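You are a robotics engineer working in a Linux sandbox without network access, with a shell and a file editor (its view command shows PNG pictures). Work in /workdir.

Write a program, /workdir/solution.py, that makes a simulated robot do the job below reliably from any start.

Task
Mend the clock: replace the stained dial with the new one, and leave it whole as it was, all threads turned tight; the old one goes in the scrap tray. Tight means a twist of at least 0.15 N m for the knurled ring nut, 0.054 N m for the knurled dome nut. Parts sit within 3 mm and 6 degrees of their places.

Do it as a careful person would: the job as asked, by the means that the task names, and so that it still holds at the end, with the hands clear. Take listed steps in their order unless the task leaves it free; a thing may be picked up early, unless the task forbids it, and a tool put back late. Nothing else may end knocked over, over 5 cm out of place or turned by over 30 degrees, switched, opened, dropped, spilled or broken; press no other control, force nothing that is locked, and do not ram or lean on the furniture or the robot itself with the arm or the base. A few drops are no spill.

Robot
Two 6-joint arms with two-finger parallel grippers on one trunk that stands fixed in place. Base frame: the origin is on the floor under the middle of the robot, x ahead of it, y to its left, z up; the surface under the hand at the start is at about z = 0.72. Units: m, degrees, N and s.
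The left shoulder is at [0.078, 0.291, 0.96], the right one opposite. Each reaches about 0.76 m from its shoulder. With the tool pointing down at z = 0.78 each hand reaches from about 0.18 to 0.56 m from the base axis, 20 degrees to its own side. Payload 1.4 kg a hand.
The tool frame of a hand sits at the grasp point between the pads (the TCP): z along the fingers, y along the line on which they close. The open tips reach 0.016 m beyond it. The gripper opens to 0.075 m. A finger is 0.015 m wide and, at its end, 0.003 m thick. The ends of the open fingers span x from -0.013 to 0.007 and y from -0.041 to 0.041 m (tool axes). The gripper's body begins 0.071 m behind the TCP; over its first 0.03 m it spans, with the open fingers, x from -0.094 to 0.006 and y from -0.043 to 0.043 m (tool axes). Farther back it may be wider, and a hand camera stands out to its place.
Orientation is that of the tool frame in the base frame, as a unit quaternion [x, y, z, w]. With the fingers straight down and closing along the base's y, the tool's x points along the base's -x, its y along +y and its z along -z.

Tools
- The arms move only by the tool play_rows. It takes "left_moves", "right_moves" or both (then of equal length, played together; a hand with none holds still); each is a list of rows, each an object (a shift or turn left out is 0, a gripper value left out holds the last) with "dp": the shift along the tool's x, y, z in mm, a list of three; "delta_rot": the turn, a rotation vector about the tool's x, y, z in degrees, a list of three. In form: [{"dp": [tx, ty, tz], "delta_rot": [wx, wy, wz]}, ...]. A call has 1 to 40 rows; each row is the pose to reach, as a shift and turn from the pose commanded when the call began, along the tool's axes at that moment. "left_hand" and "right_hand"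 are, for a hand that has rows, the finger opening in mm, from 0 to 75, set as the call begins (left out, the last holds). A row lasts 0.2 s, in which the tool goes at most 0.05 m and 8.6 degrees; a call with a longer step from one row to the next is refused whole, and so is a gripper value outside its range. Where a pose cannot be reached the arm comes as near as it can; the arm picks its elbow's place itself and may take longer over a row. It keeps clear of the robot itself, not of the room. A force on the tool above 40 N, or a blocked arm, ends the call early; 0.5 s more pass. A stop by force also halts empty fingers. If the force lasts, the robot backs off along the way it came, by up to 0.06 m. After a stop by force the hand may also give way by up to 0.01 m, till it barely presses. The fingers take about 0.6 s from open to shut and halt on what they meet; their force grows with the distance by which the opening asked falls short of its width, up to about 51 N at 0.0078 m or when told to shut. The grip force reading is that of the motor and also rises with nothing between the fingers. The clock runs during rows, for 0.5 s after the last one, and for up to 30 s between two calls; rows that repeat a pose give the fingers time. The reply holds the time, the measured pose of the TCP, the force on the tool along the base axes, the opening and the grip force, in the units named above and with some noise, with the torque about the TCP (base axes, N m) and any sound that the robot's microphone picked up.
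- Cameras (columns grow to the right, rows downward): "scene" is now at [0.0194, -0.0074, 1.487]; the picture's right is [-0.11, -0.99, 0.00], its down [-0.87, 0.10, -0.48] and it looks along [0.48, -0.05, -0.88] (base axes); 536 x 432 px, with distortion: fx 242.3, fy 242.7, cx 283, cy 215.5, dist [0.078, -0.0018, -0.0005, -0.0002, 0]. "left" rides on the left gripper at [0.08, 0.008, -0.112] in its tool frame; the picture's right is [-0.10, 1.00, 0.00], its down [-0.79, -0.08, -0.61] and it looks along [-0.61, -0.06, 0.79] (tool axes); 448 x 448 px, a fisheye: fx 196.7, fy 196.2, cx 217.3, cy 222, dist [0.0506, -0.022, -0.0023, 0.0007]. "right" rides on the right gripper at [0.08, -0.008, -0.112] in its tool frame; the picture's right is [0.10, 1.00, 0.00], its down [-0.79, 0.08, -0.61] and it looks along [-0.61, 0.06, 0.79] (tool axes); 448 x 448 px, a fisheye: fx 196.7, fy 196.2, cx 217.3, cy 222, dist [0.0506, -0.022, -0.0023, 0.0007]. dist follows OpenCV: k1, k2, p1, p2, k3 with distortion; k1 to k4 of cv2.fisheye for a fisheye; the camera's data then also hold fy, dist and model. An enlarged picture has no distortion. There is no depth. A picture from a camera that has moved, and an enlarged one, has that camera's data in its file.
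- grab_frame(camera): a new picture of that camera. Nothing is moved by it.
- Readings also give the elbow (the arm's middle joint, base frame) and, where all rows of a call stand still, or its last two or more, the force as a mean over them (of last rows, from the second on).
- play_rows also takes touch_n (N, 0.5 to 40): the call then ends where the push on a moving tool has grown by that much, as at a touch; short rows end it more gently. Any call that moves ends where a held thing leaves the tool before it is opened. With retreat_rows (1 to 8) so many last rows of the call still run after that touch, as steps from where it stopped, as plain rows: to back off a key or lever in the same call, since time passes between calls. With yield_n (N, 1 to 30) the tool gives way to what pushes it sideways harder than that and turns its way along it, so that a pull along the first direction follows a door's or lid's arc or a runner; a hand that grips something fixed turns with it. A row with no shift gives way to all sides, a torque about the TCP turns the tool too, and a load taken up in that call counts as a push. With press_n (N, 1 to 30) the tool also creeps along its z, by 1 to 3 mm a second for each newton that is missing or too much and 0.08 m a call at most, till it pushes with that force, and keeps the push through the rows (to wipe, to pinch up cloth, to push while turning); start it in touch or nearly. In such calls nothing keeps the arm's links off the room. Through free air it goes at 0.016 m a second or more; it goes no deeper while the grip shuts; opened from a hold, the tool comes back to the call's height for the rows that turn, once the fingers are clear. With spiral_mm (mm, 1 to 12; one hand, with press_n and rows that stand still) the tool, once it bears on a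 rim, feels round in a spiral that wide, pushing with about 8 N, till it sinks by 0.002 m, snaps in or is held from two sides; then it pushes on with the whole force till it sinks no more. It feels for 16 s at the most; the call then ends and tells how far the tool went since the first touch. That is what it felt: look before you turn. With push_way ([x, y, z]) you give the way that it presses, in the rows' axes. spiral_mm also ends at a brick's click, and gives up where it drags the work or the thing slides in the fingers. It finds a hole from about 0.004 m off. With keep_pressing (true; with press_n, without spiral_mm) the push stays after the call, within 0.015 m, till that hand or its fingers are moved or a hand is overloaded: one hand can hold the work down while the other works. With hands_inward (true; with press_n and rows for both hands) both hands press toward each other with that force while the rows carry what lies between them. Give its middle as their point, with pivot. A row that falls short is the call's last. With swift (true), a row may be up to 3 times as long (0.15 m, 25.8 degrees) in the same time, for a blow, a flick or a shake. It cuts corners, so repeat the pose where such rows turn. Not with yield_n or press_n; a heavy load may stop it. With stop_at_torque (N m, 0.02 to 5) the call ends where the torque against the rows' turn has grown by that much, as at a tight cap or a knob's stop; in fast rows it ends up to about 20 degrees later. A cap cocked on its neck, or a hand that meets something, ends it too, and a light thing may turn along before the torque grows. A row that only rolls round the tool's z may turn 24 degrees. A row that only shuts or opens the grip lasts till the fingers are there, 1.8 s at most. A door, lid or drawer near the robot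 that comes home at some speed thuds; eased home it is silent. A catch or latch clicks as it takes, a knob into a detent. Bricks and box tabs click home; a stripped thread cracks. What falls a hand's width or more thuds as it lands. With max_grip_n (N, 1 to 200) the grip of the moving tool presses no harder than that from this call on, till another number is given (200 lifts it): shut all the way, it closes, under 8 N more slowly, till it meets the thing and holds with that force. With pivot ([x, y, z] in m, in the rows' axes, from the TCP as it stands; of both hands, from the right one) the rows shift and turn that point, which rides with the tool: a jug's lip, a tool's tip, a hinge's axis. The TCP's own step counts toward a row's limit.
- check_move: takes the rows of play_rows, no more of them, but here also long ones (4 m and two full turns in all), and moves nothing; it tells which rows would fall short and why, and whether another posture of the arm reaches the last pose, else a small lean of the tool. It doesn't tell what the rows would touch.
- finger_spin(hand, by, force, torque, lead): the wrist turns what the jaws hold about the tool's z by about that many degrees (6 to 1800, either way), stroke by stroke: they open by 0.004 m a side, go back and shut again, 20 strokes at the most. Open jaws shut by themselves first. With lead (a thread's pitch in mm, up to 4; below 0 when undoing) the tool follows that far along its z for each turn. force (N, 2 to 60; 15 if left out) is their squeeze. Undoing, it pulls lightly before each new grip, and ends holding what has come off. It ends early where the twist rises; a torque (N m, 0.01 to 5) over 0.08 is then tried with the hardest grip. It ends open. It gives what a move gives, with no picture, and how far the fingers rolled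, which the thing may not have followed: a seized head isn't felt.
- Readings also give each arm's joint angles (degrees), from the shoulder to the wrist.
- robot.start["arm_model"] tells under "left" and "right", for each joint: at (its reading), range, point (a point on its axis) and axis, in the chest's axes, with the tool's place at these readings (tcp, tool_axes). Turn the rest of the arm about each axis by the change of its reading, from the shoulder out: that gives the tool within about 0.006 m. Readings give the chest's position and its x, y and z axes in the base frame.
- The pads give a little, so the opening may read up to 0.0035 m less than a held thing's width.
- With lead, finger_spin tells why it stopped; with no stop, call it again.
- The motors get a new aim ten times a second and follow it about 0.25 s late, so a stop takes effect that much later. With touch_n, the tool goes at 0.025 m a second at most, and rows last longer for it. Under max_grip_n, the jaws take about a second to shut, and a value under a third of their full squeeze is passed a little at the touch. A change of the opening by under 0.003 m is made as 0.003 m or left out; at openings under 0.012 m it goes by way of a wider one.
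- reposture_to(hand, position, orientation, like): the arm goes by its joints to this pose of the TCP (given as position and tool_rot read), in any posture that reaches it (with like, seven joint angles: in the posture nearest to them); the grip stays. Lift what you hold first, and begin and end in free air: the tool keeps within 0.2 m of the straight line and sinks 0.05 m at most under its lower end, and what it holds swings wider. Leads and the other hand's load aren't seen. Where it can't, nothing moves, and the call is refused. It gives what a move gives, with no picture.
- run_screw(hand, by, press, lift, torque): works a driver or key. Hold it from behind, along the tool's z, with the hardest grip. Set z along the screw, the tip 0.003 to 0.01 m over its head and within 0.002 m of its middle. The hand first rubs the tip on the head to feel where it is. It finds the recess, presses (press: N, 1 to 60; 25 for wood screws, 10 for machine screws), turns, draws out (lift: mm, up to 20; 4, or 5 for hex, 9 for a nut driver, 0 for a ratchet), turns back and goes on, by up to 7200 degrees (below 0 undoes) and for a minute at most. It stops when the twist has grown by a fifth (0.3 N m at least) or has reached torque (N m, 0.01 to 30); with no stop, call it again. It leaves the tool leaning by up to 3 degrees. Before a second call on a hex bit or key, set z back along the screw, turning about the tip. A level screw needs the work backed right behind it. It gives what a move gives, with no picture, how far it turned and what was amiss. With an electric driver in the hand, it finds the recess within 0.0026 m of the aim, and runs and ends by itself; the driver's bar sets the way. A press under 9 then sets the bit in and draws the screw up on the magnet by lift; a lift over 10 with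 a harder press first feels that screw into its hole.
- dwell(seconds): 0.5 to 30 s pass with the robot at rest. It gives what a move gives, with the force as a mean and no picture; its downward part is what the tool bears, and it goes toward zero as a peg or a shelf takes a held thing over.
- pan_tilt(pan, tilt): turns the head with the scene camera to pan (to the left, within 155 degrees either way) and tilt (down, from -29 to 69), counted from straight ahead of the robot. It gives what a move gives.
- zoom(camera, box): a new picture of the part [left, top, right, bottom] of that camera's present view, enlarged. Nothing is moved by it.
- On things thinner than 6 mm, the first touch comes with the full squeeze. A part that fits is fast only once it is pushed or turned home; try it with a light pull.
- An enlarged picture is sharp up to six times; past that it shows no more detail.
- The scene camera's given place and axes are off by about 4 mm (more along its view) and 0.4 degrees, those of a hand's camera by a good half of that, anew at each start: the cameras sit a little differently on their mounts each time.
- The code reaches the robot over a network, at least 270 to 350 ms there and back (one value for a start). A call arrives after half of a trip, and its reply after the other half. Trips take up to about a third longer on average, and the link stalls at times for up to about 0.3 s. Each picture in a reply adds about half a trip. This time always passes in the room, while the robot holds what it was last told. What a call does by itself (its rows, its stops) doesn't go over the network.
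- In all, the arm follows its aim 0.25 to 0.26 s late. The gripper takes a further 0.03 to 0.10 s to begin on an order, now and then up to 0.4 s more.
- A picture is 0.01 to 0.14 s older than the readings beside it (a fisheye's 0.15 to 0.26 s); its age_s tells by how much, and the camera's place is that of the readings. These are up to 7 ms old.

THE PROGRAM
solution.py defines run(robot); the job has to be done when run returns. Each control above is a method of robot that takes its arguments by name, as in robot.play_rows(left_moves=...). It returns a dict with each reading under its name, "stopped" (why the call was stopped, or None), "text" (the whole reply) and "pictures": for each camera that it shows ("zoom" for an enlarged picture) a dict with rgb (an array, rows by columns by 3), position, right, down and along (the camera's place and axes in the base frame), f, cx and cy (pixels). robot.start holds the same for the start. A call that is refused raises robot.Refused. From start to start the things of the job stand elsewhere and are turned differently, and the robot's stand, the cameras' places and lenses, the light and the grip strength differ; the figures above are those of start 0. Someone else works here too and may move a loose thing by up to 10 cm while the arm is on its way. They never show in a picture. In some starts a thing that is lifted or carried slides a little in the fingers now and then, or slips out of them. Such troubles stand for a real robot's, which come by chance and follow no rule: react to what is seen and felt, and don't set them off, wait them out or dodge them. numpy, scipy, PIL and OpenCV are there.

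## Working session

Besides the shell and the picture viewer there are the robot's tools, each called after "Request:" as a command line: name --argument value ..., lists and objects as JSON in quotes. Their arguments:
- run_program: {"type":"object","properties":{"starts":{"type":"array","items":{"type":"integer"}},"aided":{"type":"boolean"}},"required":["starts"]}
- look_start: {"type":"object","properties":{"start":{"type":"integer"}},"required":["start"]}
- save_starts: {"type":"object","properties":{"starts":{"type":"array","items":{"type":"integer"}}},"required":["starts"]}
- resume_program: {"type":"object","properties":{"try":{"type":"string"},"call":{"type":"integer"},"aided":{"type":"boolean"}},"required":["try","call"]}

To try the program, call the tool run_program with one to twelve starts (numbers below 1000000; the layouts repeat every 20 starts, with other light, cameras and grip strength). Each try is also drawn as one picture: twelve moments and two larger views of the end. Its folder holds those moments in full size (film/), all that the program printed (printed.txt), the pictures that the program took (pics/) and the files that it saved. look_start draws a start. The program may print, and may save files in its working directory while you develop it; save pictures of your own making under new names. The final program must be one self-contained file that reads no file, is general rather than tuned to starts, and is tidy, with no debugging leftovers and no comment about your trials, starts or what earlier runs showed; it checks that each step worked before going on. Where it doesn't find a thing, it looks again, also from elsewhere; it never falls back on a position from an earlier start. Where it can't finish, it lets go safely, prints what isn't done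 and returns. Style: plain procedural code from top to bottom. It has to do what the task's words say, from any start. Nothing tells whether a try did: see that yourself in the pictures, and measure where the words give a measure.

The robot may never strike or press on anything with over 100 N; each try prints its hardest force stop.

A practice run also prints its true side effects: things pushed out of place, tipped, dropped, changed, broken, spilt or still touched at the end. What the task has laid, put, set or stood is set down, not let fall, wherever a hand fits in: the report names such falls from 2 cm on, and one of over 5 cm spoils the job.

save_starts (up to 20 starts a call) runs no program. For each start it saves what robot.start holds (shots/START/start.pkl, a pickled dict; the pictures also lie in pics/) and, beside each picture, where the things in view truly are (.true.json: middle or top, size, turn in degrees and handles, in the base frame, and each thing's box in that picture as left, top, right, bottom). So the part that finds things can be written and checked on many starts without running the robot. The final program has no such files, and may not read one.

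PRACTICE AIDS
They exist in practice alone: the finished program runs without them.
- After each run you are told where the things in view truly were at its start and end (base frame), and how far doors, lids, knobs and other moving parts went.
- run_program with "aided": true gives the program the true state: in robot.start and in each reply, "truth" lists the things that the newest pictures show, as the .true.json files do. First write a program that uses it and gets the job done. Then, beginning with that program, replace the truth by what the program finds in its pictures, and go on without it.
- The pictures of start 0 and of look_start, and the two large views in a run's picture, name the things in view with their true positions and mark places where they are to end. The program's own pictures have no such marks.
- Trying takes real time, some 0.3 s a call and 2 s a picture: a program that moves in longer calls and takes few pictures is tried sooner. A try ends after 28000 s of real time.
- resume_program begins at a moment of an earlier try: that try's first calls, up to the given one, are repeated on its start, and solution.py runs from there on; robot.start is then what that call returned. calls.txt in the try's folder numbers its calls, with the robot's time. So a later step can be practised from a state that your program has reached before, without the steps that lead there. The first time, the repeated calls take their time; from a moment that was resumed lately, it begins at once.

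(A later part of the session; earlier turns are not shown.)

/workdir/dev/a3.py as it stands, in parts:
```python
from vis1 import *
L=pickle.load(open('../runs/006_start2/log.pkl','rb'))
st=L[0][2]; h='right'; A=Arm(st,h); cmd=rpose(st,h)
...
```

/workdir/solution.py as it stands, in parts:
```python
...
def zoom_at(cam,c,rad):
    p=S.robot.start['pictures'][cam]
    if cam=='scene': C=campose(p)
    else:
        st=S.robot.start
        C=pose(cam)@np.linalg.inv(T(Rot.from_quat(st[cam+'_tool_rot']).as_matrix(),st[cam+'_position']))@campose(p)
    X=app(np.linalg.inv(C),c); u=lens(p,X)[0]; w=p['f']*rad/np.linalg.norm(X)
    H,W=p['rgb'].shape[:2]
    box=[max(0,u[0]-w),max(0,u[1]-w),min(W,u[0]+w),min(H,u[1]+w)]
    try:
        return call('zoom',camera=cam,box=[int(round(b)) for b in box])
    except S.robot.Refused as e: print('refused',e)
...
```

View /workdir/pics/a.png

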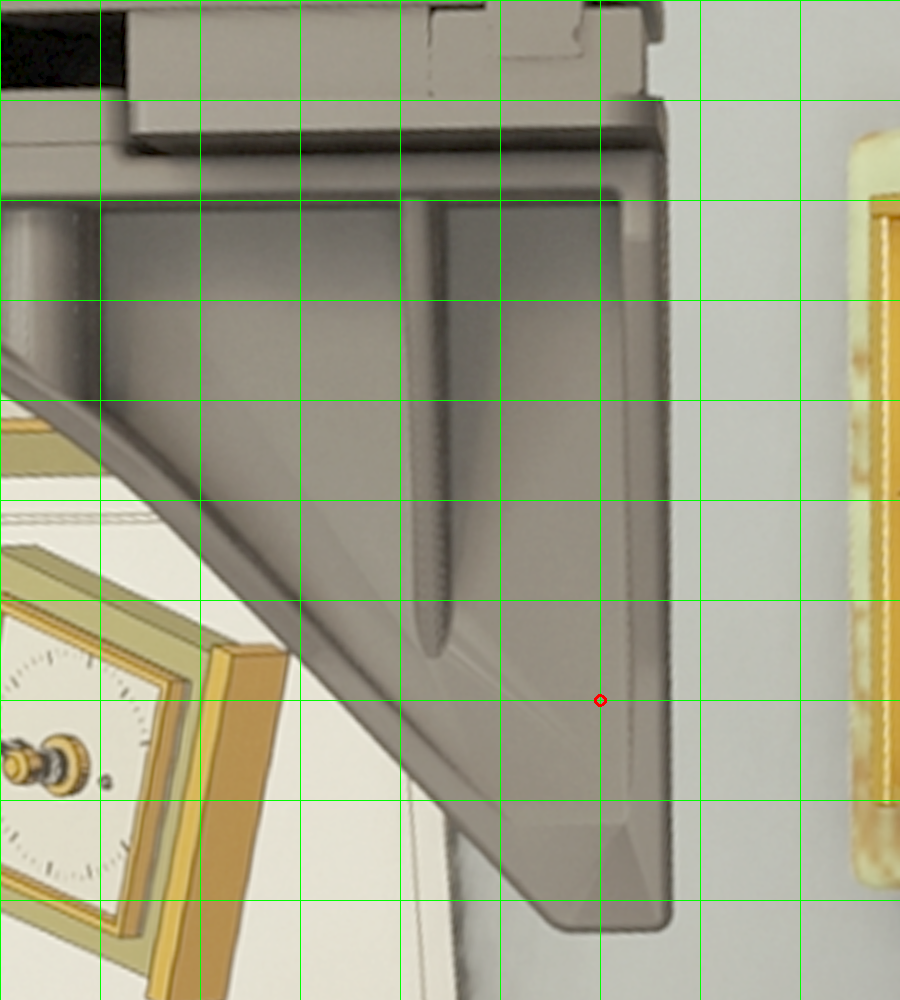

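```bash
cd /workdir/dev; cat > p1_core.py <<'EOF'
"""Mend the onyx clock: swap the stained dial for the new one and put nuts and hands back."""
from types import SimpleNamespace

import cv2
import numpy as np
from numpy.linalg import inv, norm
from scipy.optimize import least_squares
from scipy.spatial.transform import Rotation
from scipy.special import erf

MM = 0.001
TABLE = 0.72
JOINTS = [0, 1, 3, 4, 5, 6]                                  # the moving ones of the seven read
SHAKE = np.radians([0.35, 1.2, -0.9, -0.7, 0.45, 0.55])      # about each joint's friction band

S = SimpleNamespace()


class Trouble(Exception):
    """A step can't be finished."""


# ---------------------------------------------------------------- frames

def frame(rotation=np.eye(3), origin=(0, 0, 0)):
    pose = np.eye(4)
    pose[:3, :3], pose[:3, 3] = rotation, origin
    return pose


def shift(x=0.0, y=0.0, z=0.0):
    return frame(origin=(x, y, z))


def turn(x=0.0, y=0.0, z=0.0):
    """Rotation by a rotation vector in degrees."""
    return frame(Rotation.from_rotvec([x, y, z], degrees=True).as_matrix())


def twist(six):
    return frame(cv2.Rodrigues(np.array(six[:3], float))[0], six[3:6])


def apply(pose, points):
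    return np.asarray(points, float) @ pose[:3, :3].T + pose[:3, 3]


def rotvec(matrix):
    return Rotation.from_matrix(matrix[:3, :3]).as_rotvec()


def wrap(degrees):
    return (degrees + 180) % 360 - 180


def heading(pose):
    """Direction of a frame's y axis about the vertical, 0 along the base's y, in degrees."""
    return np.degrees(np.arctan2(-pose[0, 1], pose[1, 1]))


def level(x, y, z, yaw=0.0):
    return shift(x, y, z) @ turn(z=yaw)


def blend(a, b, share):
    rotation = cv2.Rodrigues(rotvec(b[:3, :3] @ a[:3, :3].T) * share)[0] @ a[:3, :3]
    return frame(rotation, a[:3, 3] + (b[:3, 3] - a[:3, 3]) * share)


DOWN = frame(np.diag([-1.0, 1.0, -1.0]))      # fingers down, camera on the -x side
TIP = shift(1 * MM, 0, 16 * MM)               # middle of the fingers' flat ends, in the tool frame


# ---------------------------------------------------------------- arms

def read_pose(reply, hand):
    return frame(Rotation.from_quat(reply[hand + "_tool_rot"]).as_matrix(), reply[hand + "_position"])


def camera_pose(picture):
    axes = np.array([picture["right"], picture["down"], picture["along"]]).T
    return frame(Rotation.from_matrix(axes).as_matrix(), picture["position"])


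def make_arm(start, hand):
    """Kinematics and running state of one arm. All its poses are those of the finger ends."""
    model = start["arm_model"][hand]
    chest = np.array(start["chest position"])
    axes = np.array(model["axis"])[JOINTS]
    tool = frame(Rotation.from_matrix(np.array(model["tool_axes"]).T).as_matrix(), chest + model["tcp"])
    arm = SimpleNamespace(name=hand, zero=np.radians(model["at"])[JOINTS], rest=tool @ TIP,
                          limits=np.radians(model["range"])[JOINTS],
                          points=chest + np.array(model["point"])[JOINTS],
                          axes=axes / norm(axes, axis=1)[:, None])
    arm.q = arm.zero.copy()           # joint angles as read
    arm.aim = arm.zero.copy()         # joint angles as commanded
    arm.error = np.zeros(6)           # true joint angles less those read
    arm.eye = inv(arm.rest) @ camera_pose(start["pictures"][hand])
    arm.gap = start[hand + "_finger_gap"]
    return arm


def forward(arm, q, with_jacobian=False):
    pose, axes, points = np.eye(4), [], []
    for axis, point, angle in zip(arm.axes, arm.points, q - arm.zero):
        axes.append(pose[:3, :3] @ axis)
        points.append(apply(pose, point))
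        rotation = cv2.Rodrigues(axis * angle)[0]
        pose = pose @ frame(rotation, point - rotation @ point)
    pose = pose @ arm.rest
    if with_jacobian:
        return pose, np.vstack([np.cross(axes, pose[:3, 3] - np.array(points)).T, np.array(axes).T])
    return pose


def miss(goal, pose):
    return np.r_[goal[:3, 3] - pose[:3, 3], cv2.Rodrigues(goal[:3, :3] @ pose[:3, :3].T)[0].ravel()]


def inverse(arm, goal, seed):
    """Joint angles near the seed that give the goal, or None."""
    q = seed.copy()
    for _ in range(30):
        pose, jacobian = forward(arm, q, True)
        error = miss(goal, pose)
        if np.abs(error).max() < 2e-5:
            return q
        step = np.linalg.solve(jacobian.T @ jacobian + 1e-6 * np.eye(6), jacobian.T @ error)
        q += step * min(1.0, 0.5 / np.abs(step).max())
    return None


def slack(arm, q):
    """Degrees left to the nearest joint limit."""
    return np.degrees(np.minimum(q - arm.limits[:, 0], arm.limits[:, 1] - q).min())


def where(arm):
    return forward(arm, arm.q + arm.error)


def call(name, **arguments):
    """Run a robot control and take over its readings."""
    reply = getattr(S.robot, name)(**arguments)
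    if "left_position" in reply:
        S.reply = reply
        for arm in S.arms.values():
            q = np.radians(reply[arm.name + "_joint angles"])[JOINTS]
            pose, jacobian = forward(arm, q, True)
            weight = np.array([18, 18, 18, 1, 1, 1])
            rows = np.vstack([jacobian * weight[:, None], 1.6 * np.eye(6)])
            error = miss(read_pose(reply, arm.name) @ TIP, pose) * weight
            arm.q = q + np.linalg.lstsq(rows, np.r_[error, np.zeros(6)], rcond=None)[0]
            arm.gap = reply[arm.name + "_finger_gap"]
    return reply


def play(arm, path, gap=None, **options):
    """Command a list of joint angles as rows; gap is the finger opening in m."""
    if min(slack(arm, q) for q in path) < 0.3:
        raise Trouble("a pose is beyond the %s arm's reach" % arm.name)
    if gap is not None:
        options[arm.name + "_hand"] = float(np.clip(gap / MM, 0, 75))
    for first in range(0, len(path), 40):
        origin = inv(forward(arm, arm.aim) @ inv(TIP))
        steps = [origin @ forward(arm, q) @ inv(TIP) for q in path[first:first + 40]]
        options[arm.name + "_moves"] = [{"dp": (step[:3, 3] / MM).tolist(),
                                         "delta_rot": np.degrees(rotvec(step)).tolist()} for step in steps]
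        reply = call("play_rows", **options)
        arm.aim = path[first:first + 40][-1].copy()
        if reply["stopped"] or "out of reach" in reply["text"] or "press_n" in options or "yield_n" in options:
            arm.aim = arm.q.copy()
            break
    return reply


def line(arm, goals, step=30 * MM, spin=7.0, origin=None):
    """Commanded joint angles along straight lines through true poses."""
    q = (arm.aim if origin is None else origin) + arm.error
    pose, path = forward(arm, q), []
    for goal in goals:
        error = miss(goal, pose)
        count = int(max(1, np.ceil(norm(error[:3]) / step), np.ceil(np.degrees(norm(error[3:])) / spin)))
        for i in range(count):
            q = inverse(arm, blend(pose, goal, (i + 1) / count), q)
            if q is None:
                raise Trouble("a pose is beyond the %s arm's reach" % arm.name)
            path.append(q - arm.error)
        pose = goal
    return path


def shake(q, strength=1.0):
    """A fading tremble about q, which leaves the joints in the middle of their friction bands."""
    return [q + SHAKE * strength * size * (-1) ** i for i, size in enumerate(np.linspace(2, 0.5, 10))] + [q]


def move(arm, *goals, gap=None, step=30 * MM, settle=False, **options):
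    path = line(arm, goals, step)
    reply = play(arm, path + (shake(path[-1]) if settle else []), gap, **options)
    if settle:
        arm.aim = arm.q.copy()
    return reply


def fingers(arm, gap, rows=4, **options):
    return play(arm, [arm.aim] * rows, gap, **options)
EOF
cat > p2_vis.py <<'EOF'


# ---------------------------------------------------------------- pictures

def project(picture, points):
    """Pixels of points given in the camera's frame."""
    points = np.atleast_2d(points)
    model = picture.get("model")
    if model == "fisheye":
        radius = norm(points[:, :2], axis=1) + 1e-12
        angle = np.arctan2(radius, points[:, 2])
        flat = points[:, :2] * (angle * np.polyval([*picture["dist"][::-1], 1], angle ** 2) / radius)[:, None]
    else:
        flat = points[:, :2] / np.maximum(points[:, 2:], 1e-3)
    if model == "radial":
        k1, k2, p1, p2, k3 = picture["dist"]
        u, v = flat.T
        r2 = u * u + v * v
        gain = np.polyval([k3, k2, k1, 1], r2)
        flat = np.c_[u * gain + 2 * p1 * u * v + p2 * (r2 + 2 * u * u),
                     v * gain + p1 * (r2 + 2 * v * v) + 2 * p2 * u * v]
    return flat * [picture["f"], picture.get("fy", picture["f"])] + [picture["cx"], picture["cy"]]


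def sample(picture, pose, points, image=None):
    """The picture's values at a grid of points, given in a frame whose pose in the camera is known."""
    pixels = project(picture, apply(pose, points.reshape(-1, 3))).astype(np.float32)
    pixels = np.clip(pixels, -9, 9999).reshape(points.shape[:-1] + (2,))
    return cv2.remap(picture["rgb"] if image is None else image, pixels[..., 0], pixels[..., 1],
                     cv2.INTER_CUBIC, borderMode=cv2.BORDER_REPLICATE)


def grid(half, cell, z=0.0):
    """A square of points around the origin, x to the right and y up."""
    count = int(round(half / cell))
    steps = np.arange(-count, count + 1) * cell
    x, y = np.meshgrid(steps, -steps)
    return np.dstack([x, y, np.full_like(x, z)])


def ring(radius, z=0.0, count=24):
    angle = np.arange(count) * 2 * np.pi / count
    return np.c_[radius * np.cos(angle), radius * np.sin(angle), np.full(count, z)]


def zoom(camera, points):
    """An enlarged picture that holds these points of the camera's frame, or None if they are out of view."""
    whole = S.lenses[camera]
    size = np.array(whole["rgb"].shape[1::-1])
    pixels = project(whole, points)
    middle = (pixels.min(0) + pixels.max(0)) / 2
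    half = np.maximum(np.ptp(pixels, axis=0) / 2, size / 16)
    low, high = np.maximum(middle - half, 0), np.minimum(middle + half, size)
    if (high - low).min() < 20:
        return None
    try:
        return call("zoom", camera=camera, box=[int(round(v)) for v in (*low, *high)])["pictures"]["zoom"]
    except S.robot.Refused:
        return None


# ---------------------------------------------------------------- the dial's pose from its print
# A dial's frame lies in the middle of its face, with y toward the 12 and z out of the face.

def ink(grey, size):
    """How much darker than their surroundings thin marks are."""
    grey = grey.astype(np.float32)
    ground = cv2.morphologyEx(grey, cv2.MORPH_CLOSE, cv2.getStructuringElement(cv2.MORPH_ELLIPSE, (size, size)))
    return (ground - grey) / (ground + 20)


def draw_face():
    """Ticks, numerals and pin hole, at 0.5 mm a pixel."""
    face = np.zeros((1001, 1001), np.uint8)
    for minute in range(60):
        out = np.array([np.sin(minute * np.pi / 30), -np.cos(minute * np.pi / 30)])
        inner, width = (418, 7.5) if minute % 5 == 0 else (440, 2.5)
        side = np.array([out[1], -out[0]]) * width
        corners = 500 + np.array([out * inner + side, out * 470 + side, out * 470 - side, out * inner - side])
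        cv2.fillConvexPoly(face, np.round(corners).astype(np.int32), 255)
        numeral = str(minute // 5 or 12) if minute % 5 == 0 else ""
        for i, digit in enumerate(numeral):
            x, y = 500 + out * 341 + [(i - (len(numeral) - 1) / 2) * 60 - 33, 36]
            cv2.putText(face, digit, (int(x), int(y)), cv2.FONT_HERSHEY_SIMPLEX, 3.3, 255, 13)
    cv2.circle(face, (500, 720), 32, 160, -1)
    return cv2.resize(face, (201, 201), interpolation=cv2.INTER_AREA).astype(np.float32) / 255


FACE = draw_face()


def match_face(picture, pose, span, yaws, scales):
    """Search the print around a guess of the dial's pose in the camera; gives the best pose and its score."""
    cell = 0.5 * MM
    red = cv2.GaussianBlur(picture["rgb"][..., 0], (0, 0), max(0.3, 0.4 * cell * picture["f"] / norm(pose[:3, 3])))
    view = cv2.GaussianBlur(ink(sample(picture, pose, grid(0.05 + span, cell), red), 9), (0, 0), 1.6)
    face = cv2.GaussianBlur(FACE, (0, 0), 1.6)
    radius = norm(grid(0.05, cell), axis=2)
    best = (-1.0, 0, 1, (0, 0))
    for scale in scales:
        mask = ((radius > 0.017 * scale) & (radius < 0.0485 * scale)).astype(np.float32)
        spread = cv2.matchTemplate(view * view, mask, cv2.TM_CCORR)
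        spread -= cv2.matchTemplate(view, mask, cv2.TM_CCORR) ** 2 / mask.sum()
        spread = np.sqrt(np.maximum(spread, 0) + 0.5)
        for yaw in yaws:
            pattern = cv2.warpAffine(face, cv2.getRotationMatrix2D((100, 100), float(yaw), scale), (201, 201))
            pattern = (pattern - (pattern * mask).sum() / mask.sum()) * mask
            _, score, _, at = cv2.minMaxLoc(cv2.matchTemplate(view, pattern / norm(pattern), cv2.TM_CCORR) / spread)
            best = max(best, (score, yaw, scale, at))
    score, yaw, scale, at = best
    middle = (view.shape[0] - 201) / 2
    pose = pose @ level((at[0] - middle) * cell, (middle - at[1]) * cell, 0, yaw)
    pose[:3, 3] /= scale
    return pose, score


def peak(scores):
    """Height of the highest inner peak and its offset from the middle, to a fraction of a cell."""
    _, top, _, (x, y) = cv2.minMaxLoc(scores)
    if not (0 < x < scores.shape[1] - 1 and 0 < y < scores.shape[0] - 1):
        return 0.0, 0.0, 0.0
    dx, dy = (0.5 * (a - c) / (a - 2 * b + c - 1e-9) for a, b, c in (scores[y, x - 1:x + 2], scores[y - 1:y + 2, x]))
    return top, x + dx - (scores.shape[1] - 1) / 2, y + dy - (scores.shape[0] - 1) / 2


def fit_ticks(picture, guess, stiffness=3.0):
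    """Refine a dial's pose in the camera on its ticks; gives the pose and how many ticks agree with it."""
    middle, cell, minute = 44.5 * MM, 0.15 * MM, np.pi / 30
    blur = 1.414 * max(0.25 * MM, 0.8 * norm(guess[:3, 3]) / picture["f"])

    def bar(at, low, high):
        return 0.5 * (erf((at - low * MM) / blur) - erf((at - high * MM) / blur))

    along, across = np.arange(-75, 76) * minute / 30 * middle, middle + np.arange(-26, 27) * cell
    group = np.outer(bar(across, 41.8, 47), bar(along, -0.75, 0.75))
    for k in (-2, -1, 1, 2):
        group += np.outer(bar(across, 44, 47), bar(along - k * minute * middle, -0.25, 0.25))
    group = group.astype(np.float32)
    angles, radii = np.arange(-120, 1921) * minute / 30, middle + np.arange(-46, 47) * cell
    band = np.dstack([np.outer(radii, np.sin(angles)), np.outer(radii, np.cos(angles)), np.zeros((93, 2041))])
    red, pose = picture["rgb"][..., 0].astype(np.float32), guess
    for wide, high, single, tolerance in ((20, 18, False, 1.5), (14, 10, False, 0.7), (7, 6, True, 0.3), (5, 5, True, 0.3)):
        strip = ink(cv2.GaussianBlur(sample(picture, pose, band, red), (0, 0), 1.0), 21)
        model, seen, weight = [], [], []
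        for k in range(1, 60) if single else range(5, 60, 5):
            pattern = group if not single else group[:, 62:89] if k % 5 == 0 else group[:, 92:119]
            column, reach = (k + 4) * 30, pattern.shape[1] // 2 + wide
            window = strip[20 - high:73 + high, column - reach:column + reach + 1]
            score, dx, dy = peak(cv2.matchTemplate(window, pattern, cv2.TM_CCOEFF_NORMED))
            if score > (0.72 if single else 0.5):
                angle, radius = (k + dx / 30) * minute, middle + dy * cell
                model.append([middle * np.sin(k * minute), middle * np.cos(k * minute), 0])
                seen.append([radius * np.sin(angle), radius * np.cos(angle), 0])
                weight.append([1.0 if k % 5 == 0 else 0.6])
        if len(model) < 4:
            return guess, 0
        pixels = project(picture, apply(pose, seen))

        def residuals(six):
            trial = pose @ twist(six)
            return np.r_[((project(picture, apply(trial, model)) - pixels) * weight).ravel(),
                         miss(trial, guess)[3:] * stiffness]

        fit = least_squares(residuals, np.zeros(6), loss="cauchy", f_scale=tolerance, x_scale=[20, 20, 20, 1, 1, 1])
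        pose = pose @ twist(fit.x)
    return pose, int((norm(fit.fun[:-3].reshape(-1, 2), axis=1) < 0.6).sum())


def track_dial(picture, guess, span):
    wide = span > 10 * MM
    pose, score = match_face(picture, guess, span, range(-9, 10, 3) if wide else (-3, 0, 3),
                             (0.94, 0.97, 1, 1.03, 1.06) if wide else (0.98, 1, 1.02))
    return fit_ticks(picture, pose) if score > 0.3 else (guess, 0)


def see_dial(arm, dial, span=8 * MM):
    """Pose of a dial in the frame of the finger ends, as the hand's camera sees it near the expected place."""
    for reach in (span, 35 * MM):
        guess = inv(where(arm) @ arm.eye) @ dial
        picture = zoom(arm.name, apply(guess, ring(48 * MM + 0.7 * reach)))
        if picture is not None:
            pose, ticks = track_dial(picture, guess, reach)
            if ticks >= 15:
                S.picture = picture
                return arm.eye @ pose
    return None


def trust(arm, pose):
    """Take this as the true pose of the finger ends."""
    q = inverse(arm, pose, arm.q + arm.error)
    if q is not None:
        arm.error = q - arm.q


def look(arm, dial, span=8 * MM):
    """Correct the arm's reckoning on a dial whose place is known."""
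    seen = see_dial(arm, dial, span)
    if seen is not None:
        trust(arm, dial @ inv(seen))
    return seen is not None


def crossing(profile, level_):
    """Index, to a fraction, where a falling profile first drops under the level."""
    below = np.flatnonzero(profile < level_)
    if not len(below) or below[0] == 0:
        return np.nan
    i = below[0]
    return i - (level_ - profile[i]) / (profile[i - 1] - profile[i])


def see_finger_end(arm, side):
    """Where the inner front corner of an open finger's end appears in the plane of the ends, or None."""
    cell, half = 0.1 * MM, 12 * MM
    corner = np.array([6 * MM, side * arm.gap / 2, 0])
    patch = inv(arm.eye) @ shift(*corner)
    picture = zoom(arm.name, apply(patch, ring(half)))
    if picture is None:
        return None
    points = grid(half, cell)[..., [1, 0, 2]] * [1, side, 1]       # front at the top, inner face at the left
    grey = cv2.GaussianBlur(sample(picture, patch, points).max(axis=2).astype(np.float32), (0, 0), 1.0)
    S.dbg = grey
    dark, bright = np.percentile(grey[190:, 130:], 10), np.median(grey[:60])
    _, labels, stats, _ = cv2.connectedComponentsWithStats((grey < (dark + bright) / 2).astype(np.uint8))
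    rooted = [k for k in np.unique(labels[-1]) if k and 1500 < stats[k, cv2.CC_STAT_AREA] < 25000]
    if len(rooted) != 1 or not 30 < stats[rooted[0], cv2.CC_STAT_TOP] < 185:
        return None
    top = stats[rooted[0], cv2.CC_STAT_TOP]
    column = int(np.flatnonzero(labels[top + 2] == rooted[0]).mean())
    if not 40 < column < 200:
        return None
    down = grey[top - 12:top + 12, column - 2:column + 3].mean(axis=1)
    across = grey[top + 20:top + 50, column - 35:column + 1].mean(axis=0)
    row = top - 12 + crossing(down, (down[:4].mean() + down[-4:].mean()) / 2)
    column += crossing(across, (across[:6].mean() + across[-6:].min()) / 2) - 35
    found = corner + [half - row * cell, side * (column * cell - half), 0]
    return None if np.isnan(found).any() else found


def calibrate_eye(arm):
    """Find where the hand's camera truly sits, from the ends of the wide open fingers."""
    corners = [see_finger_end(arm, side) for side in (1, -1)]
    if corners[0] is None or corners[1] is None:
        return False
    scale = norm(corners[0] - corners[1]) / arm.gap
    camera = arm.eye[:3, 3]
    front = camera + (np.mean(corners, axis=0) - camera) / scale
    correction = [6 * MM, 0, 0] - front
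    print('eye', arm.name, np.array(corners) / MM, scale, correction / MM)
    if norm(correction) > 9 * MM:
        return False
    arm.eye = shift(*correction) @ arm.eye
    return True
EOF
cat > dev_hooks.py <<'EOF'


# ======== dev only
import pickle, json, os, sys, traceback, copy
np.set_printoptions(precision=2, suppress=True, linewidth=200)
LOG=[]
_call=call
def snapshot():
    return copy.deepcopy({k:v for k,v in vars(S).items() if k not in ('robot','lenses','picture','reply','dbg')})
def call(name, **kw):
    r=_call(name,**kw)
    S.n=getattr(S,'n',0)+1
    LOG.append((name,copy.deepcopy(kw),r,snapshot(),[f.name for f in traceback.extract_stack()[:-1] if f.filename.endswith('solution.py')][2:]))
    if 'left_position' in r:
        ex=[l for l in r['text'].split('\n') if not l.startswith(('left_','right_','chest','head','time_s')) and 'joints allow' not in l]
        if ex: print('   [%d %s t=%.0f]'%(S.n,name,r['time_s']),ex)
    return r
def checkpoint(name):
    print('== checkpoint',name,'call',S.n)
    d=snapshot(); d['lenses']=S.lenses; d['reply']=S.reply
    pickle.dump(d,open('ck_%s.pkl'%name,'wb'))
def restore(robot,path):
    vars(S).update(pickle.load(open(path,'rb'))); S.robot=robot
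def truth(name,r=None):
    for t in (r or S.reply).get('truth',[]):
        if t['name']==name and 'centre' in t: return t
def st(arm,tag='',ref=None):
    ref=S.clock if ref is None else ref
    P=inv(ref)@where(arm); r=S.reply
    print('%-10s n=%d t=%.0f'%(tag,S.n,r['time_s']),'tip',P[:3,3]/MM,'z',np.degrees(P[:2,2]),'yaw %.1f'%wrap(heading(P)-90),'gap %.1f'%(arm.gap/MM),'grip',r[arm.name+'_grip_force'],'F',r[arm.name+'_force'],'Tz',r[arm.name+'_torque'][2])
def run(robot):
    try: main(robot)
    finally:
        pickle.dump(LOG,open('log.pkl','wb'))
def begin(robot):
    S.robot=robot; S.reply=robot.start; S.lenses=robot.start['pictures']; S.n=0
    S.arms={h:make_arm(robot.start,h) for h in ('left','right')}
    LOG.append(('start',{},robot.start,snapshot(),[]))
def snap(arm,half=22*MM,at=(0,0,0)):
    return zoom(arm.name,apply(inv(arm.eye)@shift(*at),np.vstack([ring(half,-8*MM),ring(half,8*MM)])))
EOF
cat > e5.py <<'EOF'
def hub(z,x=0,y=0): return S.clock@level(x,y,z,90)@DOWN
def servo(arm,G,tol=0.5*MM,tries=5):
    for k in range(tries):
        move(arm,G,settle=True,step=10*MM); look(arm,S.clock); st(arm,'servo')
        if norm(miss(G,where(arm))[:2])<tol: break
def main(robot):
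    begin(robot); L,R=S.arms['left'],S.arms['right']
    t=truth('stained dial'); S.clock=level(*t['centre'][:2],0.7535,t['yaw'])
    move(L,level(0.3,0.3,0.92)@DOWN)
    move(R,hub(0.10))
    look(R,S.clock,30*MM); st(R); print(np.degrees(R.error))
    move(R,hub(0.07,0.0,-0.13))
    print(calibrate_eye(R)); cv2.imwrite('tip.png',S.dbg)
    move(R,hub(0.06),gap=26*MM); look(R,S.clock); st(R); print(np.degrees(R.error))
    servo(R,hub(0.048))
    snap(R)
    checkpoint('above')
    for z in (40,36,32,29,27,25,23,21,19):
        move(R,hub(z*MM),step=2*MM); look(R,S.clock); st(R,'down')
        if (inv(S.clock)@where(R))[2,3]<28*MM: break
    snap(R)
    checkpoint('around')
    fingers(R,0,max_grip_n=15,rows=6); look(R,S.clock); st(R,'shut'); snap(R)
    for k in range(3):
        r=call('finger_spin',hand='right',by=-360,force=20,lead=-1.0); R.aim=R.q.copy()
        look(R,S.clock); st(R,'spin'); snap(R)
        print([ (t['name'],t['centre'],t['yaw']) for t in LOG[-1][2].get('truth',[]) if 'dome' in t['name']])
EOF
cat p1_core.py p2_vis.py dev_hooks.py e5.py > ../solution.py
```

```text
(no output)
```

Request:
run_program --starts '[2]' --aided true

```text
start 2: the program ran to its end; ended at 74 s after 48 calls; force stops 0; side effects: none; picture: runs/009_start2/film.png
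truly, at the start (base frame, m): new dial middle [0.442, 0.132, 0.727], turned 98.0 degrees; knurled ring nut middle [0.42, -0.09, 0.757], turned -90.0 degrees; hour hand middle [0.432, -0.09, 0.765], turned -90.0 degrees; minute hand middle [0.439, -0.09, 0.774], turned -90.0 degrees; knurled dome nut middle [0.42, -0.09, 0.784], turned -90.0 degrees; stained dial middle [0.42, -0.09, 0.757], turned -90.0 degrees; scrap tray top [0.49, -0.35, 0.724], turned -90.0 degrees; onyx clock case middle [0.414, -0.09, 0.752], turned -90.0 degrees; scrap tray middle [0.49, -0.35, 0.734], turned -90.0 degrees; rose attar vial middle [0.41, 0.395, 0.75], turned -78.0 degrees; leaflet middle [0.691, 0.013, 0.853], turned -85.0 degrees; round gem middle [0.42, -0.56, 0.726], turned -90.0 degrees; khus attar vial middle [0.36, 0.475, 0.75], turned -55.0 degrees
truly, at the end (base frame, m): new dial middle [0.442, 0.132, 0.727], turned 98.0 degrees; knurled ring nut middle [0.42, -0.09, 0.757], turned -90.0 degrees; hour hand middle [0.431, -0.09, 0.765], turned -90.0 degrees; minute hand middle [0.439, -0.09, 0.774], turned -90.0 degrees; knurled dome nut middle [0.42, -0.09, 0.784], turned -86.0 degrees; stained dial middle [0.42, -0.09, 0.757], turned -90.0 degrees; scrap tray top [0.49, -0.35, 0.724], turned -90.0 degrees; onyx clock case middle [0.414, -0.09, 0.752], turned -90.0 degrees; rose attar vial middle [0.41, 0.395, 0.75], turned -78.0 degrees; khus attar vial middle [0.36, 0.475, 0.75], turned -55.0 degrees; leaflet middle [0.691, 0.013, 0.853], turned -85.0 degrees; scrap tray middle [0.49, -0.35, 0.734], turned -90.0 degrees; jasmine attar vial middle [0.49, 0.475, 0.75], turned -110.0 degrees; attar gift stand middle [0.44, 0.655, 0.732], turned -90.0 degrees
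.22  0.89  0.15]
servo      n=10 t=14 tip [ 0.91 -1.08 46.57] z [ 0.21 -0.45] yaw 0.1 gap 26.2 grip 0.1 F [0.2, 0.5, -0.5] Tz 0.01
servo      n=12 t=18 tip [ 0.88 -1.53 46.89] z [ 0.08 -0.28] yaw -0.3 gap 26.2 grip 0.0 F [-0.2, 0.1, -0.4] Tz -0.05
servo      n=14 t=22 tip [-0.64  0.48 49.76] z [0.02 0.05] yaw -0.1 gap 26.2 grip 0.1 F [-0.5, -1.2, -0.3] Tz 0.01
servo      n=16 t=26 tip [-0.32  0.37 48.26] z [-0.04  0.25] yaw 0.1 gap 26.2 grip 0.1 F [0.7, 0.2, -0.1] Tz -0.01
== checkpoint above call 17
down       n=19 t=29 tip [-1.62  2.81 46.56] z [-0.37  0.88] yaw 0.1 gap 26.2 grip 0.0 F [0.7, 0.2, 1.1] Tz 0.01
down       n=21 t=31 tip [-2.17  3.77 43.34] z [-0.42  1.03] yaw 0.1 gap 26.2 grip 0.1 F [-0.2, 0.7, 1.0] Tz 0.01
down       n=23 t=33 tip [-2.19  3.98 39.84] z [-0.44  1.06] yaw 0.1 gap 26.2 grip 0.0 F [0.2, 0.5, 0.6] Tz 0.0
down       n=25 t=35 tip [-1.95  3.34 37.36] z [-0.46  1.1 ] yaw 0.1 gap 26.2 grip 0.1 F [-0.8, 0.1, 0.6] Tz -0.02
down       n=27 t=37 tip [-2.12  3.71 35.11] z [-0.46  1.08] yaw 0.2 gap 26.2 grip 0.1 F [-0.7, 0.7, 0.9] Tz 0.04
down       n=29 t=39 tip [-2.21  3.94 33.31] z [-0.44  1.07] yaw 0.1 gap 26.2 grip 0.1 F [-0.2, 0.4, 0.3] Tz 0.01
down       n=31 t=41 tip [-2.26  4.01 32.04] z [-0.43  1.06] yaw 0.1 gap 26.2 grip 0.2 F [-0.4, -0.3, 1.2] Tz -0.01
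down       n=33 t=42 tip [-2.33  4.09 29.86] z [-0.42  1.02] yaw 0.1 gap 26.2 grip 0.1 F [0.2, 0.6, 0.7] Tz -0.01
down       n=35 t=44 tip [-1.72  2.87 25.65] z [-0.34  0.92] yaw 0.1 gap 26.2 grip 0.0 F [0.5, 0.5, 0.4] Tz -0.03
== checkpoint around call 36
shut       n=38 t=48 tip [-1.51  2.88 25.28] z [-0.3   0.96] yaw 0.2 gap 13.2 grip 11.3 F [0.4, 0.0, 1.7] Tz 0.0
   [40 finger_spin t=65] ['fingers rolled: -17.0', 'strokes: 1', 'stopped: the grip shut on nothing']
spin       n=41 t=65 tip [-3.66  5.01 31.93] z [-0.55  0.97] yaw 17.9 gap 0.0 grip 6.4 F [-0.3, 0.3, 1.1] Tz -0.01
[('knurled dome nut', [0.42, -0.09, 0.784], -86.0)]
   [43 finger_spin t=69] ['fingers rolled: 0.0', 'strokes: 0', 'stopped: the jaws are shut, and hold nothing']
spin       n=44 t=69 tip [-3.67  5.01 32.01] z [-0.55  0.99] yaw 17.9 gap 0.0 grip 6.5 F [-0.2, -0.3, -0.1] Tz 0.01
[('knurled dome nut', [0.42, -0.09, 0.784], -86.0)]
   [46 finger_spin t=72] ['fingers rolled: 0.0', 'strokes: 0', 'stopped: the jaws are shut, and hold nothing']
spin       n=47 t=72 tip [-3.67  5.02 32.01] z [-0.55  0.99] yaw 17.9 gap 0.0 grip 6.8 F [0.0, -0.3, 1.0] Tz -0.02
[('knurled dome nut', [0.42, -0.09, 0.784], -86.0)]
```

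```bash
cd /workdir; head -8 runs/009_start2/printed.txt; cat > dev/mon.py <<'EOF'
# usage: mon.py run cols width call numbers...  (pictures by call index in log)
import sys,pickle,glob,cv2,numpy as np
d=glob.glob('/workdir/runs/%03d_*'%int(sys.argv[1]))[0] if sys.argv[1].isdigit() else sys.argv[1]
L=pickle.load(open(d+'/log.pkl','rb')); cols,w=int(sys.argv[2]),int(sys.argv[3])
P={(e[3].get('n',0)):(e,p) for e in L for p in e[2].get('pictures',{}).values()}
sel=[]
for a in sys.argv[4:]:
    if a.isdigit(): sel.append(int(a))
    elif '-' in a and a[0].isdigit(): lo,hi=map(int,a.split('-')); sel+=[k for k in P if lo<=k<=hi]
    else: sel+=[k for k,(e,p) in P.items() if a in e[4]]
ims=[]
for k in sel:
    if k not in P: continue
    im=P[k][1]['rgb']; s=w/max(im.shape[:2]); im=cv2.resize(im,None,fx=s,fy=s,interpolation=cv2.INTER_AREA if s<1 else cv2.INTER_CUBIC)
    im=(255*(im/255.)**0.8).astype(np.uint8)
    c=np.zeros((w,w,3),np.uint8); c[:im.shape[0],:im.shape[1]]=im[:w,:w]; cv2.putText(c,str(k),(4,16),0,0.55,(0,255,0),2); ims.append(c)
cols=min(cols,len(ims))
while len(ims)%cols: ims.append(np.zeros_like(ims[0]))
cv2.imwrite('/workdir/pics/a.png',np.vstack([np.hstack(ims[i:i+cols]) for i in range(0,len(ims),cols)])[...,::-1])
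EOF
python3 dev/mon.py 9 3 448 5 6 17 36 39 42
```

```text
           n=3 t=4 tip [ 5.6   1.08 97.29] z [ 1.25 -1.49] yaw -0.6 gap 75.0 grip 0.1 F [-5.3, -2.9, 0.1] Tz 0.05
[-0.62  3.42 -4.38  3.3   0.73  0.2 ]
False
[ WARN:0@8.667] global loadsave.cpp:1063 imwrite_ Unsupported depth image for selected encoder is fallbacked to CV_8U.
           n=8 t=10 tip [-2.62 -2.61 63.57] z [0.17 0.49] yaw 0.1 gap 26.2 grip 0.0 F [-4.0, -2.3, -0.2] Tz -0.02
[-0.42  3.26 -4.12  3.22  0.89  0.15]
servo      n=10 t=14 tip [ 0.91 -1.08 46.57] z [ 0.21 -0.45] yaw 0.1 gap 26.2 grip 0.1 F [0.2, 0.5, -0.5] Tz 0.01
servo      n=12 t=18 tip [ 0.88 -1.53 46.89] z [ 0.08 -0.28] yaw -0.3 gap 26.2 grip 0.0 F [-0.2, 0.1, -0.4] Tz -0.05
```

View /workdir/pics/a.png

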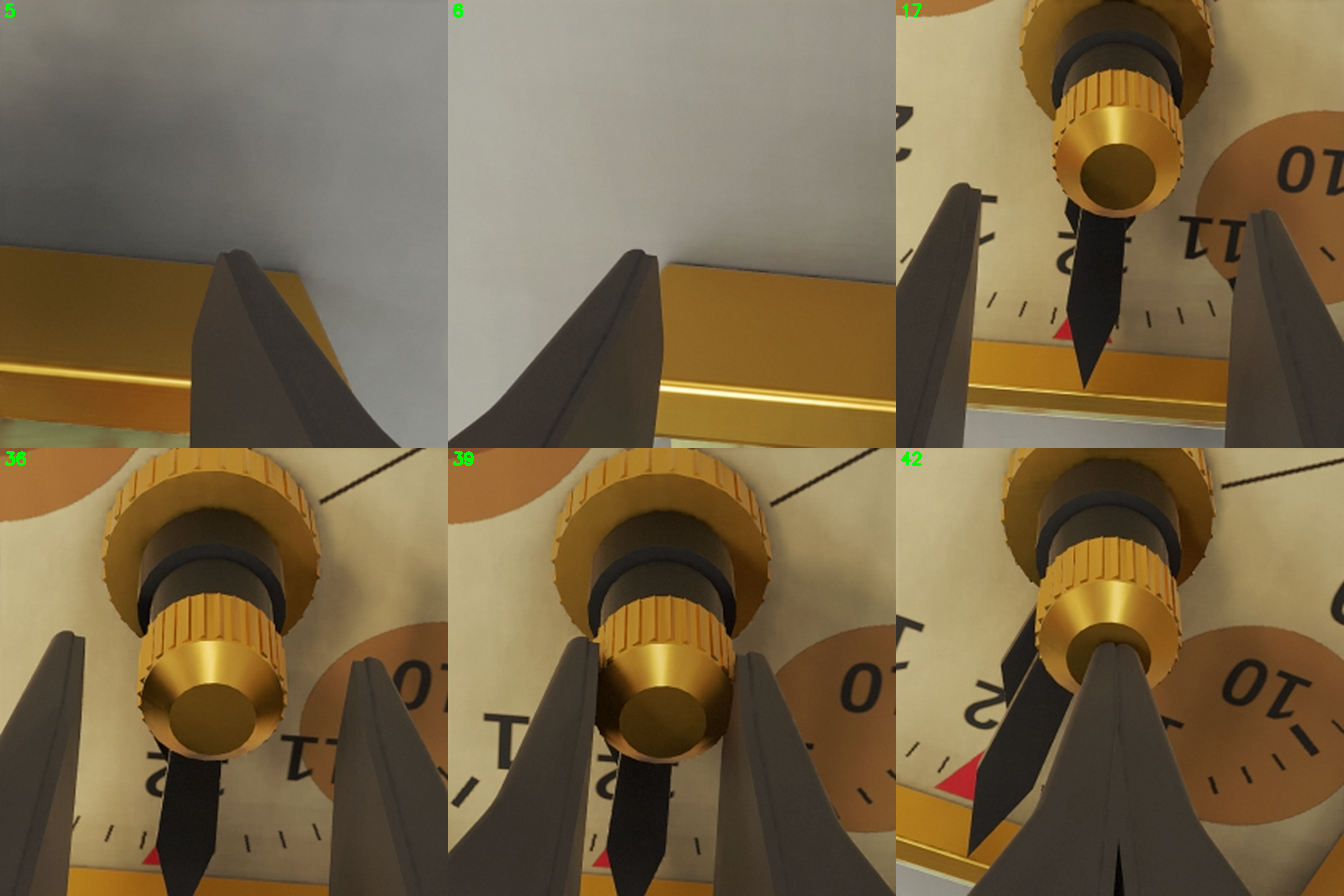

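```bash
cd /workdir/dev; cat > off.py <<'EOF'
import glob,pickle,os
for f in sorted(glob.glob('/workdir/dev/p[0-9]_*.py')): exec(compile(open(f).read(),f,'exec'))
np.set_printoptions(precision=2, suppress=True, linewidth=200)
def load(n):
    d=glob.glob('/workdir/runs/%03d_*'%n)[0]
    return pickle.load(open(d+'/log.pkl','rb'))
def ent(L,n): return [e for e in L if e[3].get('n')==n][0]
def pic(e): return list(e[2]['pictures'].values())[0]
def show(img,name='a'):
    if isinstance(img,list):
        h=max(i.shape[0] for i in img); img=np.hstack([np.pad(i if i.ndim==3 else np.dstack([i]*3),((0,h-i.shape[0]),(0,2),(0,0))) for i in img])
    img=np.clip(img,0,255).astype(np.uint8)
    cv2.imwrite(f'/workdir/pics/{name}.png',img[...,::-1] if img.ndim==3 else img)
def gridlines(im,step):
    im=im.copy(); im[::step]=im[::step]*0.5+[0,127,0]; im[:,::step]=im[:,::step]*0.5+[0,127,0]; return im
EOF
python3 - <<'EOF'
from off import *
L=load(9); ims=[]
for n,side in ((5,1),(6,-1),(17,1),(17,-1)):
    e=ent(L,n); arm=e[3]['arms']['right']; p=pic(e)
    corner = np.array([6 * MM, side * arm.gap / 2, 0]); patch = inv(arm.eye) @ shift(*corner)
    pts=grid(12*MM,0.05*MM)[...,[1,0,2]]*[1,side,1]
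    ims.append(gridlines(sample(p,patch,pts)*1.5,40))
show(ims)
EOF
```

```text
(no output)
```

View /workdir/pics/a.png

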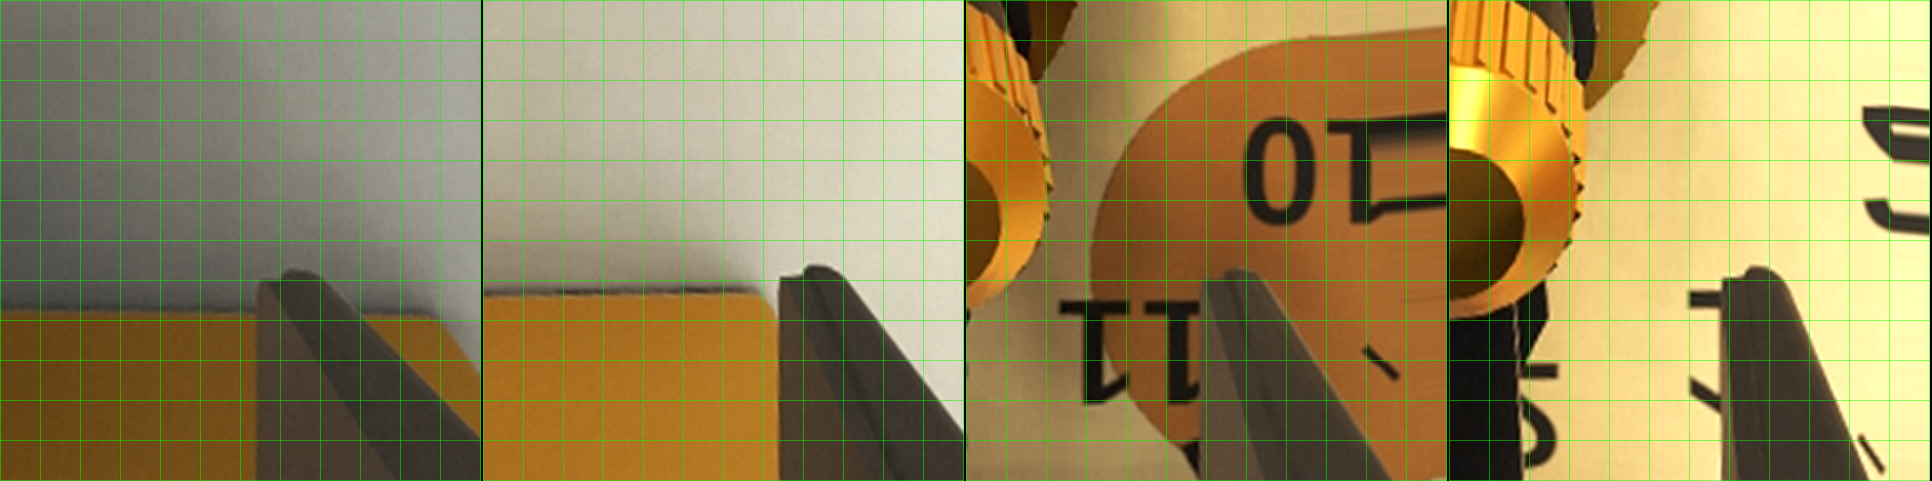

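```bash
cd /workdir/dev; python3 - <<'EOF'
s=open('p2_vis.py').read()
a=s.index('def crossing('); b=s.index('def calibrate_eye')
s=s[:a]+'''def find_finger_end(arm, picture, side):
    """Where the inner front corner of an open finger's end appears in the plane of the ends, or None."""
    cell, half = 0.1 * MM, 18 * MM
    corner = np.array([6 * MM, side * arm.gap / 2, 0])
    points = grid(half, cell)[..., [1, 0, 2]] * [1, side, 1]       # front at the top, inner face at the left
    light = np.log(sample(picture, inv(arm.eye) @ shift(*corner), points).max(axis=2) + np.float32(10))
    light = cv2.GaussianBlur(light, (0, 0), 1.5)
    darker_x, darker_y = (np.clip(-cv2.Sobel(light, cv2.CV_32F, *axis), -0.5, 0.5) for axis in ((1, 0), (0, 1)))
    slope = 0.305 + (arm.gap / 2 + 3 * MM - side * arm.eye[1, 3]) / (73 * MM)
    edges = [(darker_x, [(row, 0) for row in range(12, 80, 2)]),
             (darker_y, [(0, column) for column in range(14, 27, 2)]),
             ((darker_y * slope - darker_x) / np.hypot(1, slope),
              [(row, int(round(28 + row * slope))) for row in range(10, 60, 2)])]
    inner, front, outer = (np.mean([image[100 + r:261 + r, 100 + c:261 + c] for r, c in spots], axis=0)
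                           for image, spots in edges)
    score, dx, dy = peak(np.cbrt(np.maximum(inner, 0) * np.maximum(front, 0) * np.maximum(cv2.dilate(outer, np.ones((5, 5))), 0)))
    S.dbg = score
    return corner + [-dy * cell, side * dx * cell, 0] if score > 0.12 else None


def see_finger_end(arm, side):
    picture = zoom(arm.name, apply(inv(arm.eye) @ shift(3 * MM, side * arm.gap / 2), ring(12 * MM)))
    return None if picture is None else find_finger_end(arm, picture, side)


'''+s[b:]
open('p2_vis.py','w').write(s)
EOF
python3 - <<'EOF'
from off import *
L=load(9)
for n,side in ((5,1),(6,-1),(17,1),(17,-1),(36,1),(36,-1)):
    e=ent(L,n); arm=e[3]['arms']['right']; p=pic(e)
    print(n,arm.gap,find_finger_end(arm,p,side)/MM,S.dbg)
out=[]
for s in range(20):
    st=pickle.load(open(f'../shots/{s}/start.pkl','rb'))
    for h in ('left','right'):
        arm=make_arm(st,h); c=[find_finger_end(arm,st['pictures'][h],side) for side in (1,-1)]
        if c[0] is None or c[1] is None: continue
        scale = norm(c[0] - c[1]) / arm.gap; camera = arm.eye[:3, 3]
        front = camera + (np.mean(c, axis=0) - camera) / scale
        out.append(front/MM); print(s,h,round(scale,3),front/MM,(c[0]-c[1])[0]/MM,camera/MM,st['pictures'][h]['f'])
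print(np.median(out,0),np.std(out,0))
EOF
```

```text
5 0.075 [ 4.35 38.34  0.  ] 0.5197005614905413
6 0.075 [  4.75 -40.15   0.  ] 0.5591042395013981
17 0.0262 [ 4.42 12.78  0.  ] 0.3808900288116955
17 0.0262 [  4.44 -15.02   0.  ] 0.5335035003365389
36 0.0262 [ 4.62 12.63  0.  ] 0.4785985945362637
36 0.0262 [  4.65 -14.55   0.  ] 0.5457448892212665
0 left 0.989 [ 9.2  -0.8   1.46] -0.013754603397963042 [  80.38    8.59 -126.87] 196.7
0 right 1.046 [ 9.15 -2.02 -5.57] -0.2264760476824324 [  78.91   -9.35 -127.78] 196.7
1 left 1.049 [ 9.67  1.05 -5.9 ] -5.451451966610839 [  79.79    8.84 -127.23] 196.7
1 right 0.997 [ 5.71 -1.83  0.43] 0.5067181333607337 [  78.51   -9.23 -127.49] 196.7
2 left 1.001 [ 5.09  0.7  -0.12] 0.15963759089982713 [  79.46    8.73 -127.15] 196.7
2 right 1.055 [ 7.81 -1.98 -6.64] 0.2375973447302569 [  78.46   -9.01 -127.54] 196.7
3 left 0.988 [7.44 1.36 1.55] 0.10782453846434718 [  79.83    8.57 -127.35] 196.7
3 right 1.022 [ 3.63 -2.47 -2.8 ] -0.186935438616408 [  78.56   -9.46 -127.85] 196.7
4 left 1.036 [ 6.63  1.3  -4.45] 0.1508089204475104 [  79.54    8.59 -127.16] 196.7
4 right 1.021 [ 7.07  0.2  -2.59] 0.062335840572325454 [  78.26   -9.37 -127.47] 196.7
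5 left 1.031 [ 8.42  4.26 -3.87] 1.2910163181239134 [  79.54    8.52 -127.26] 196.7
5 right 1.007 [ 7.08 -1.58 -0.84] 0.06820975443979672 [  78.44   -9.26 -127.53] 196.7
6 left 1.026 [ 6.72  1.33 -3.23] 0.9676403160826944 [  79.82    8.91 -127.17] 196.7
6 right 0.977 [ 1.72 -0.83  3.05] 0.3783675658502448 [  78.65   -9.08 -127.28] 196.7
7 left 1.023 [ 5.59 -0.23 -2.8 ] 0.3514993558226412 [  79.7     8.47 -126.85] 196.7
7 right 1.025 [ 6.18 -3.62 -3.09] 0.7437045188618732 [  78.57   -9.31 -127.49] 196.7
8 left 0.998 [5.84 1.29 0.28] -0.5537708889740484 [  79.69    8.58 -127.07] 196.7
8 right 1.061 [ 7.2  -3.2  -7.37] 0.9055266098608188 [  78.55   -9.24 -127.4 ] 196.7
9 left 1.007 [ 9.72  3.59 -0.93] -0.7304359134582793 [  79.89    9.1  -127.23] 196.7
9 right 1.017 [ 5.68 -2.68 -2.11] 0.5455274874554757 [  78.79   -9.   -127.41] 196.7
10 left 1.0 [ 1.79 -1.49  0.01] 0.37890522713435876 [  79.65    8.47 -127.22] 196.7
10 right 1.007 [ 5.15 -3.85 -0.85] -0.1724775277646938 [  78.48   -9.34 -127.51] 196.7
11 left 1.011 [ 5.45 -2.43 -1.42] 0.12334467480217166 [  79.64    8.79 -127.12] 196.7
11 right 0.985 [ 4.17 -0.67  1.99] 0.6209516687562897 [  78.54   -9.2  -127.45] 196.7
12 left 1.045 [ 6.89  0.18 -5.44] 0.07536770492219463 [  79.76    8.45 -127.2 ] 196.7
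12 right 0.963 [ 4.86 -3.45  4.95] 9.144505639112946 [  78.55   -9.39 -127.56] 196.7
13 left 1.017 [ 8.67  0.41 -2.15] 0.18785276615852775 [  79.85    8.43 -126.81] 196.7
13 right 0.955 [ 0.17 -0.85  6.  ] 0.4817858146735892 [  78.44   -9.62 -127.03] 196.7
14 left 1.035 [ 9.69 -0.08 -4.33] 0.24162465556879473 [  79.92    8.55 -127.03] 196.7
14 right 1.028 [ 9.79 -4.56 -3.42] 0.5916632648233829 [  78.65   -9.15 -127.45] 196.7
15 left 1.006 [ 5.    0.46 -0.78] 0.366724896298274 [  79.75    8.59 -126.92] 196.7
15 right 1.026 [ 4.38 -1.31 -3.26] 1.613339555770264 [  78.61   -9.35 -127.19] 196.7
16 left 1.005 [ 5.61  0.71 -0.58] -3.5854166029848176 [  79.63    8.6  -127.36] 196.7
16 right 1.03 [ 3.54 -1.92 -3.73] 0.5749073372105845 [  78.4    -9.14 -127.72] 196.7
17 left 0.986 [6.43 1.46 1.87] 0.09838484196171299 [  79.99    8.68 -127.05] 196.7
17 right 0.996 [ 4.92 -1.83  0.46] 0.46628578895703715 [  78.61   -9.21 -127.48] 196.7
18 left 1.005 [ 6.68  1.66 -0.59] -0.6176047256760391 [  79.86    8.79 -127.25] 196.7
18 right 1.035 [11.16 -1.31 -4.3 ] 0.11273299452081373 [  78.73   -9.13 -127.32] 196.7
19 left 1.023 [ 6.66  0.49 -2.93] -0.6421515842494245 [  79.6     8.85 -127.44] 196.7
19 right 1.008 [ 4.1   0.39 -1.06] 0.48553685050716117 [  78.21   -9.18 -127.37] 196.7
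[ 6.31 -0.74 -1.76] [2.35 1.94 2.94]
```

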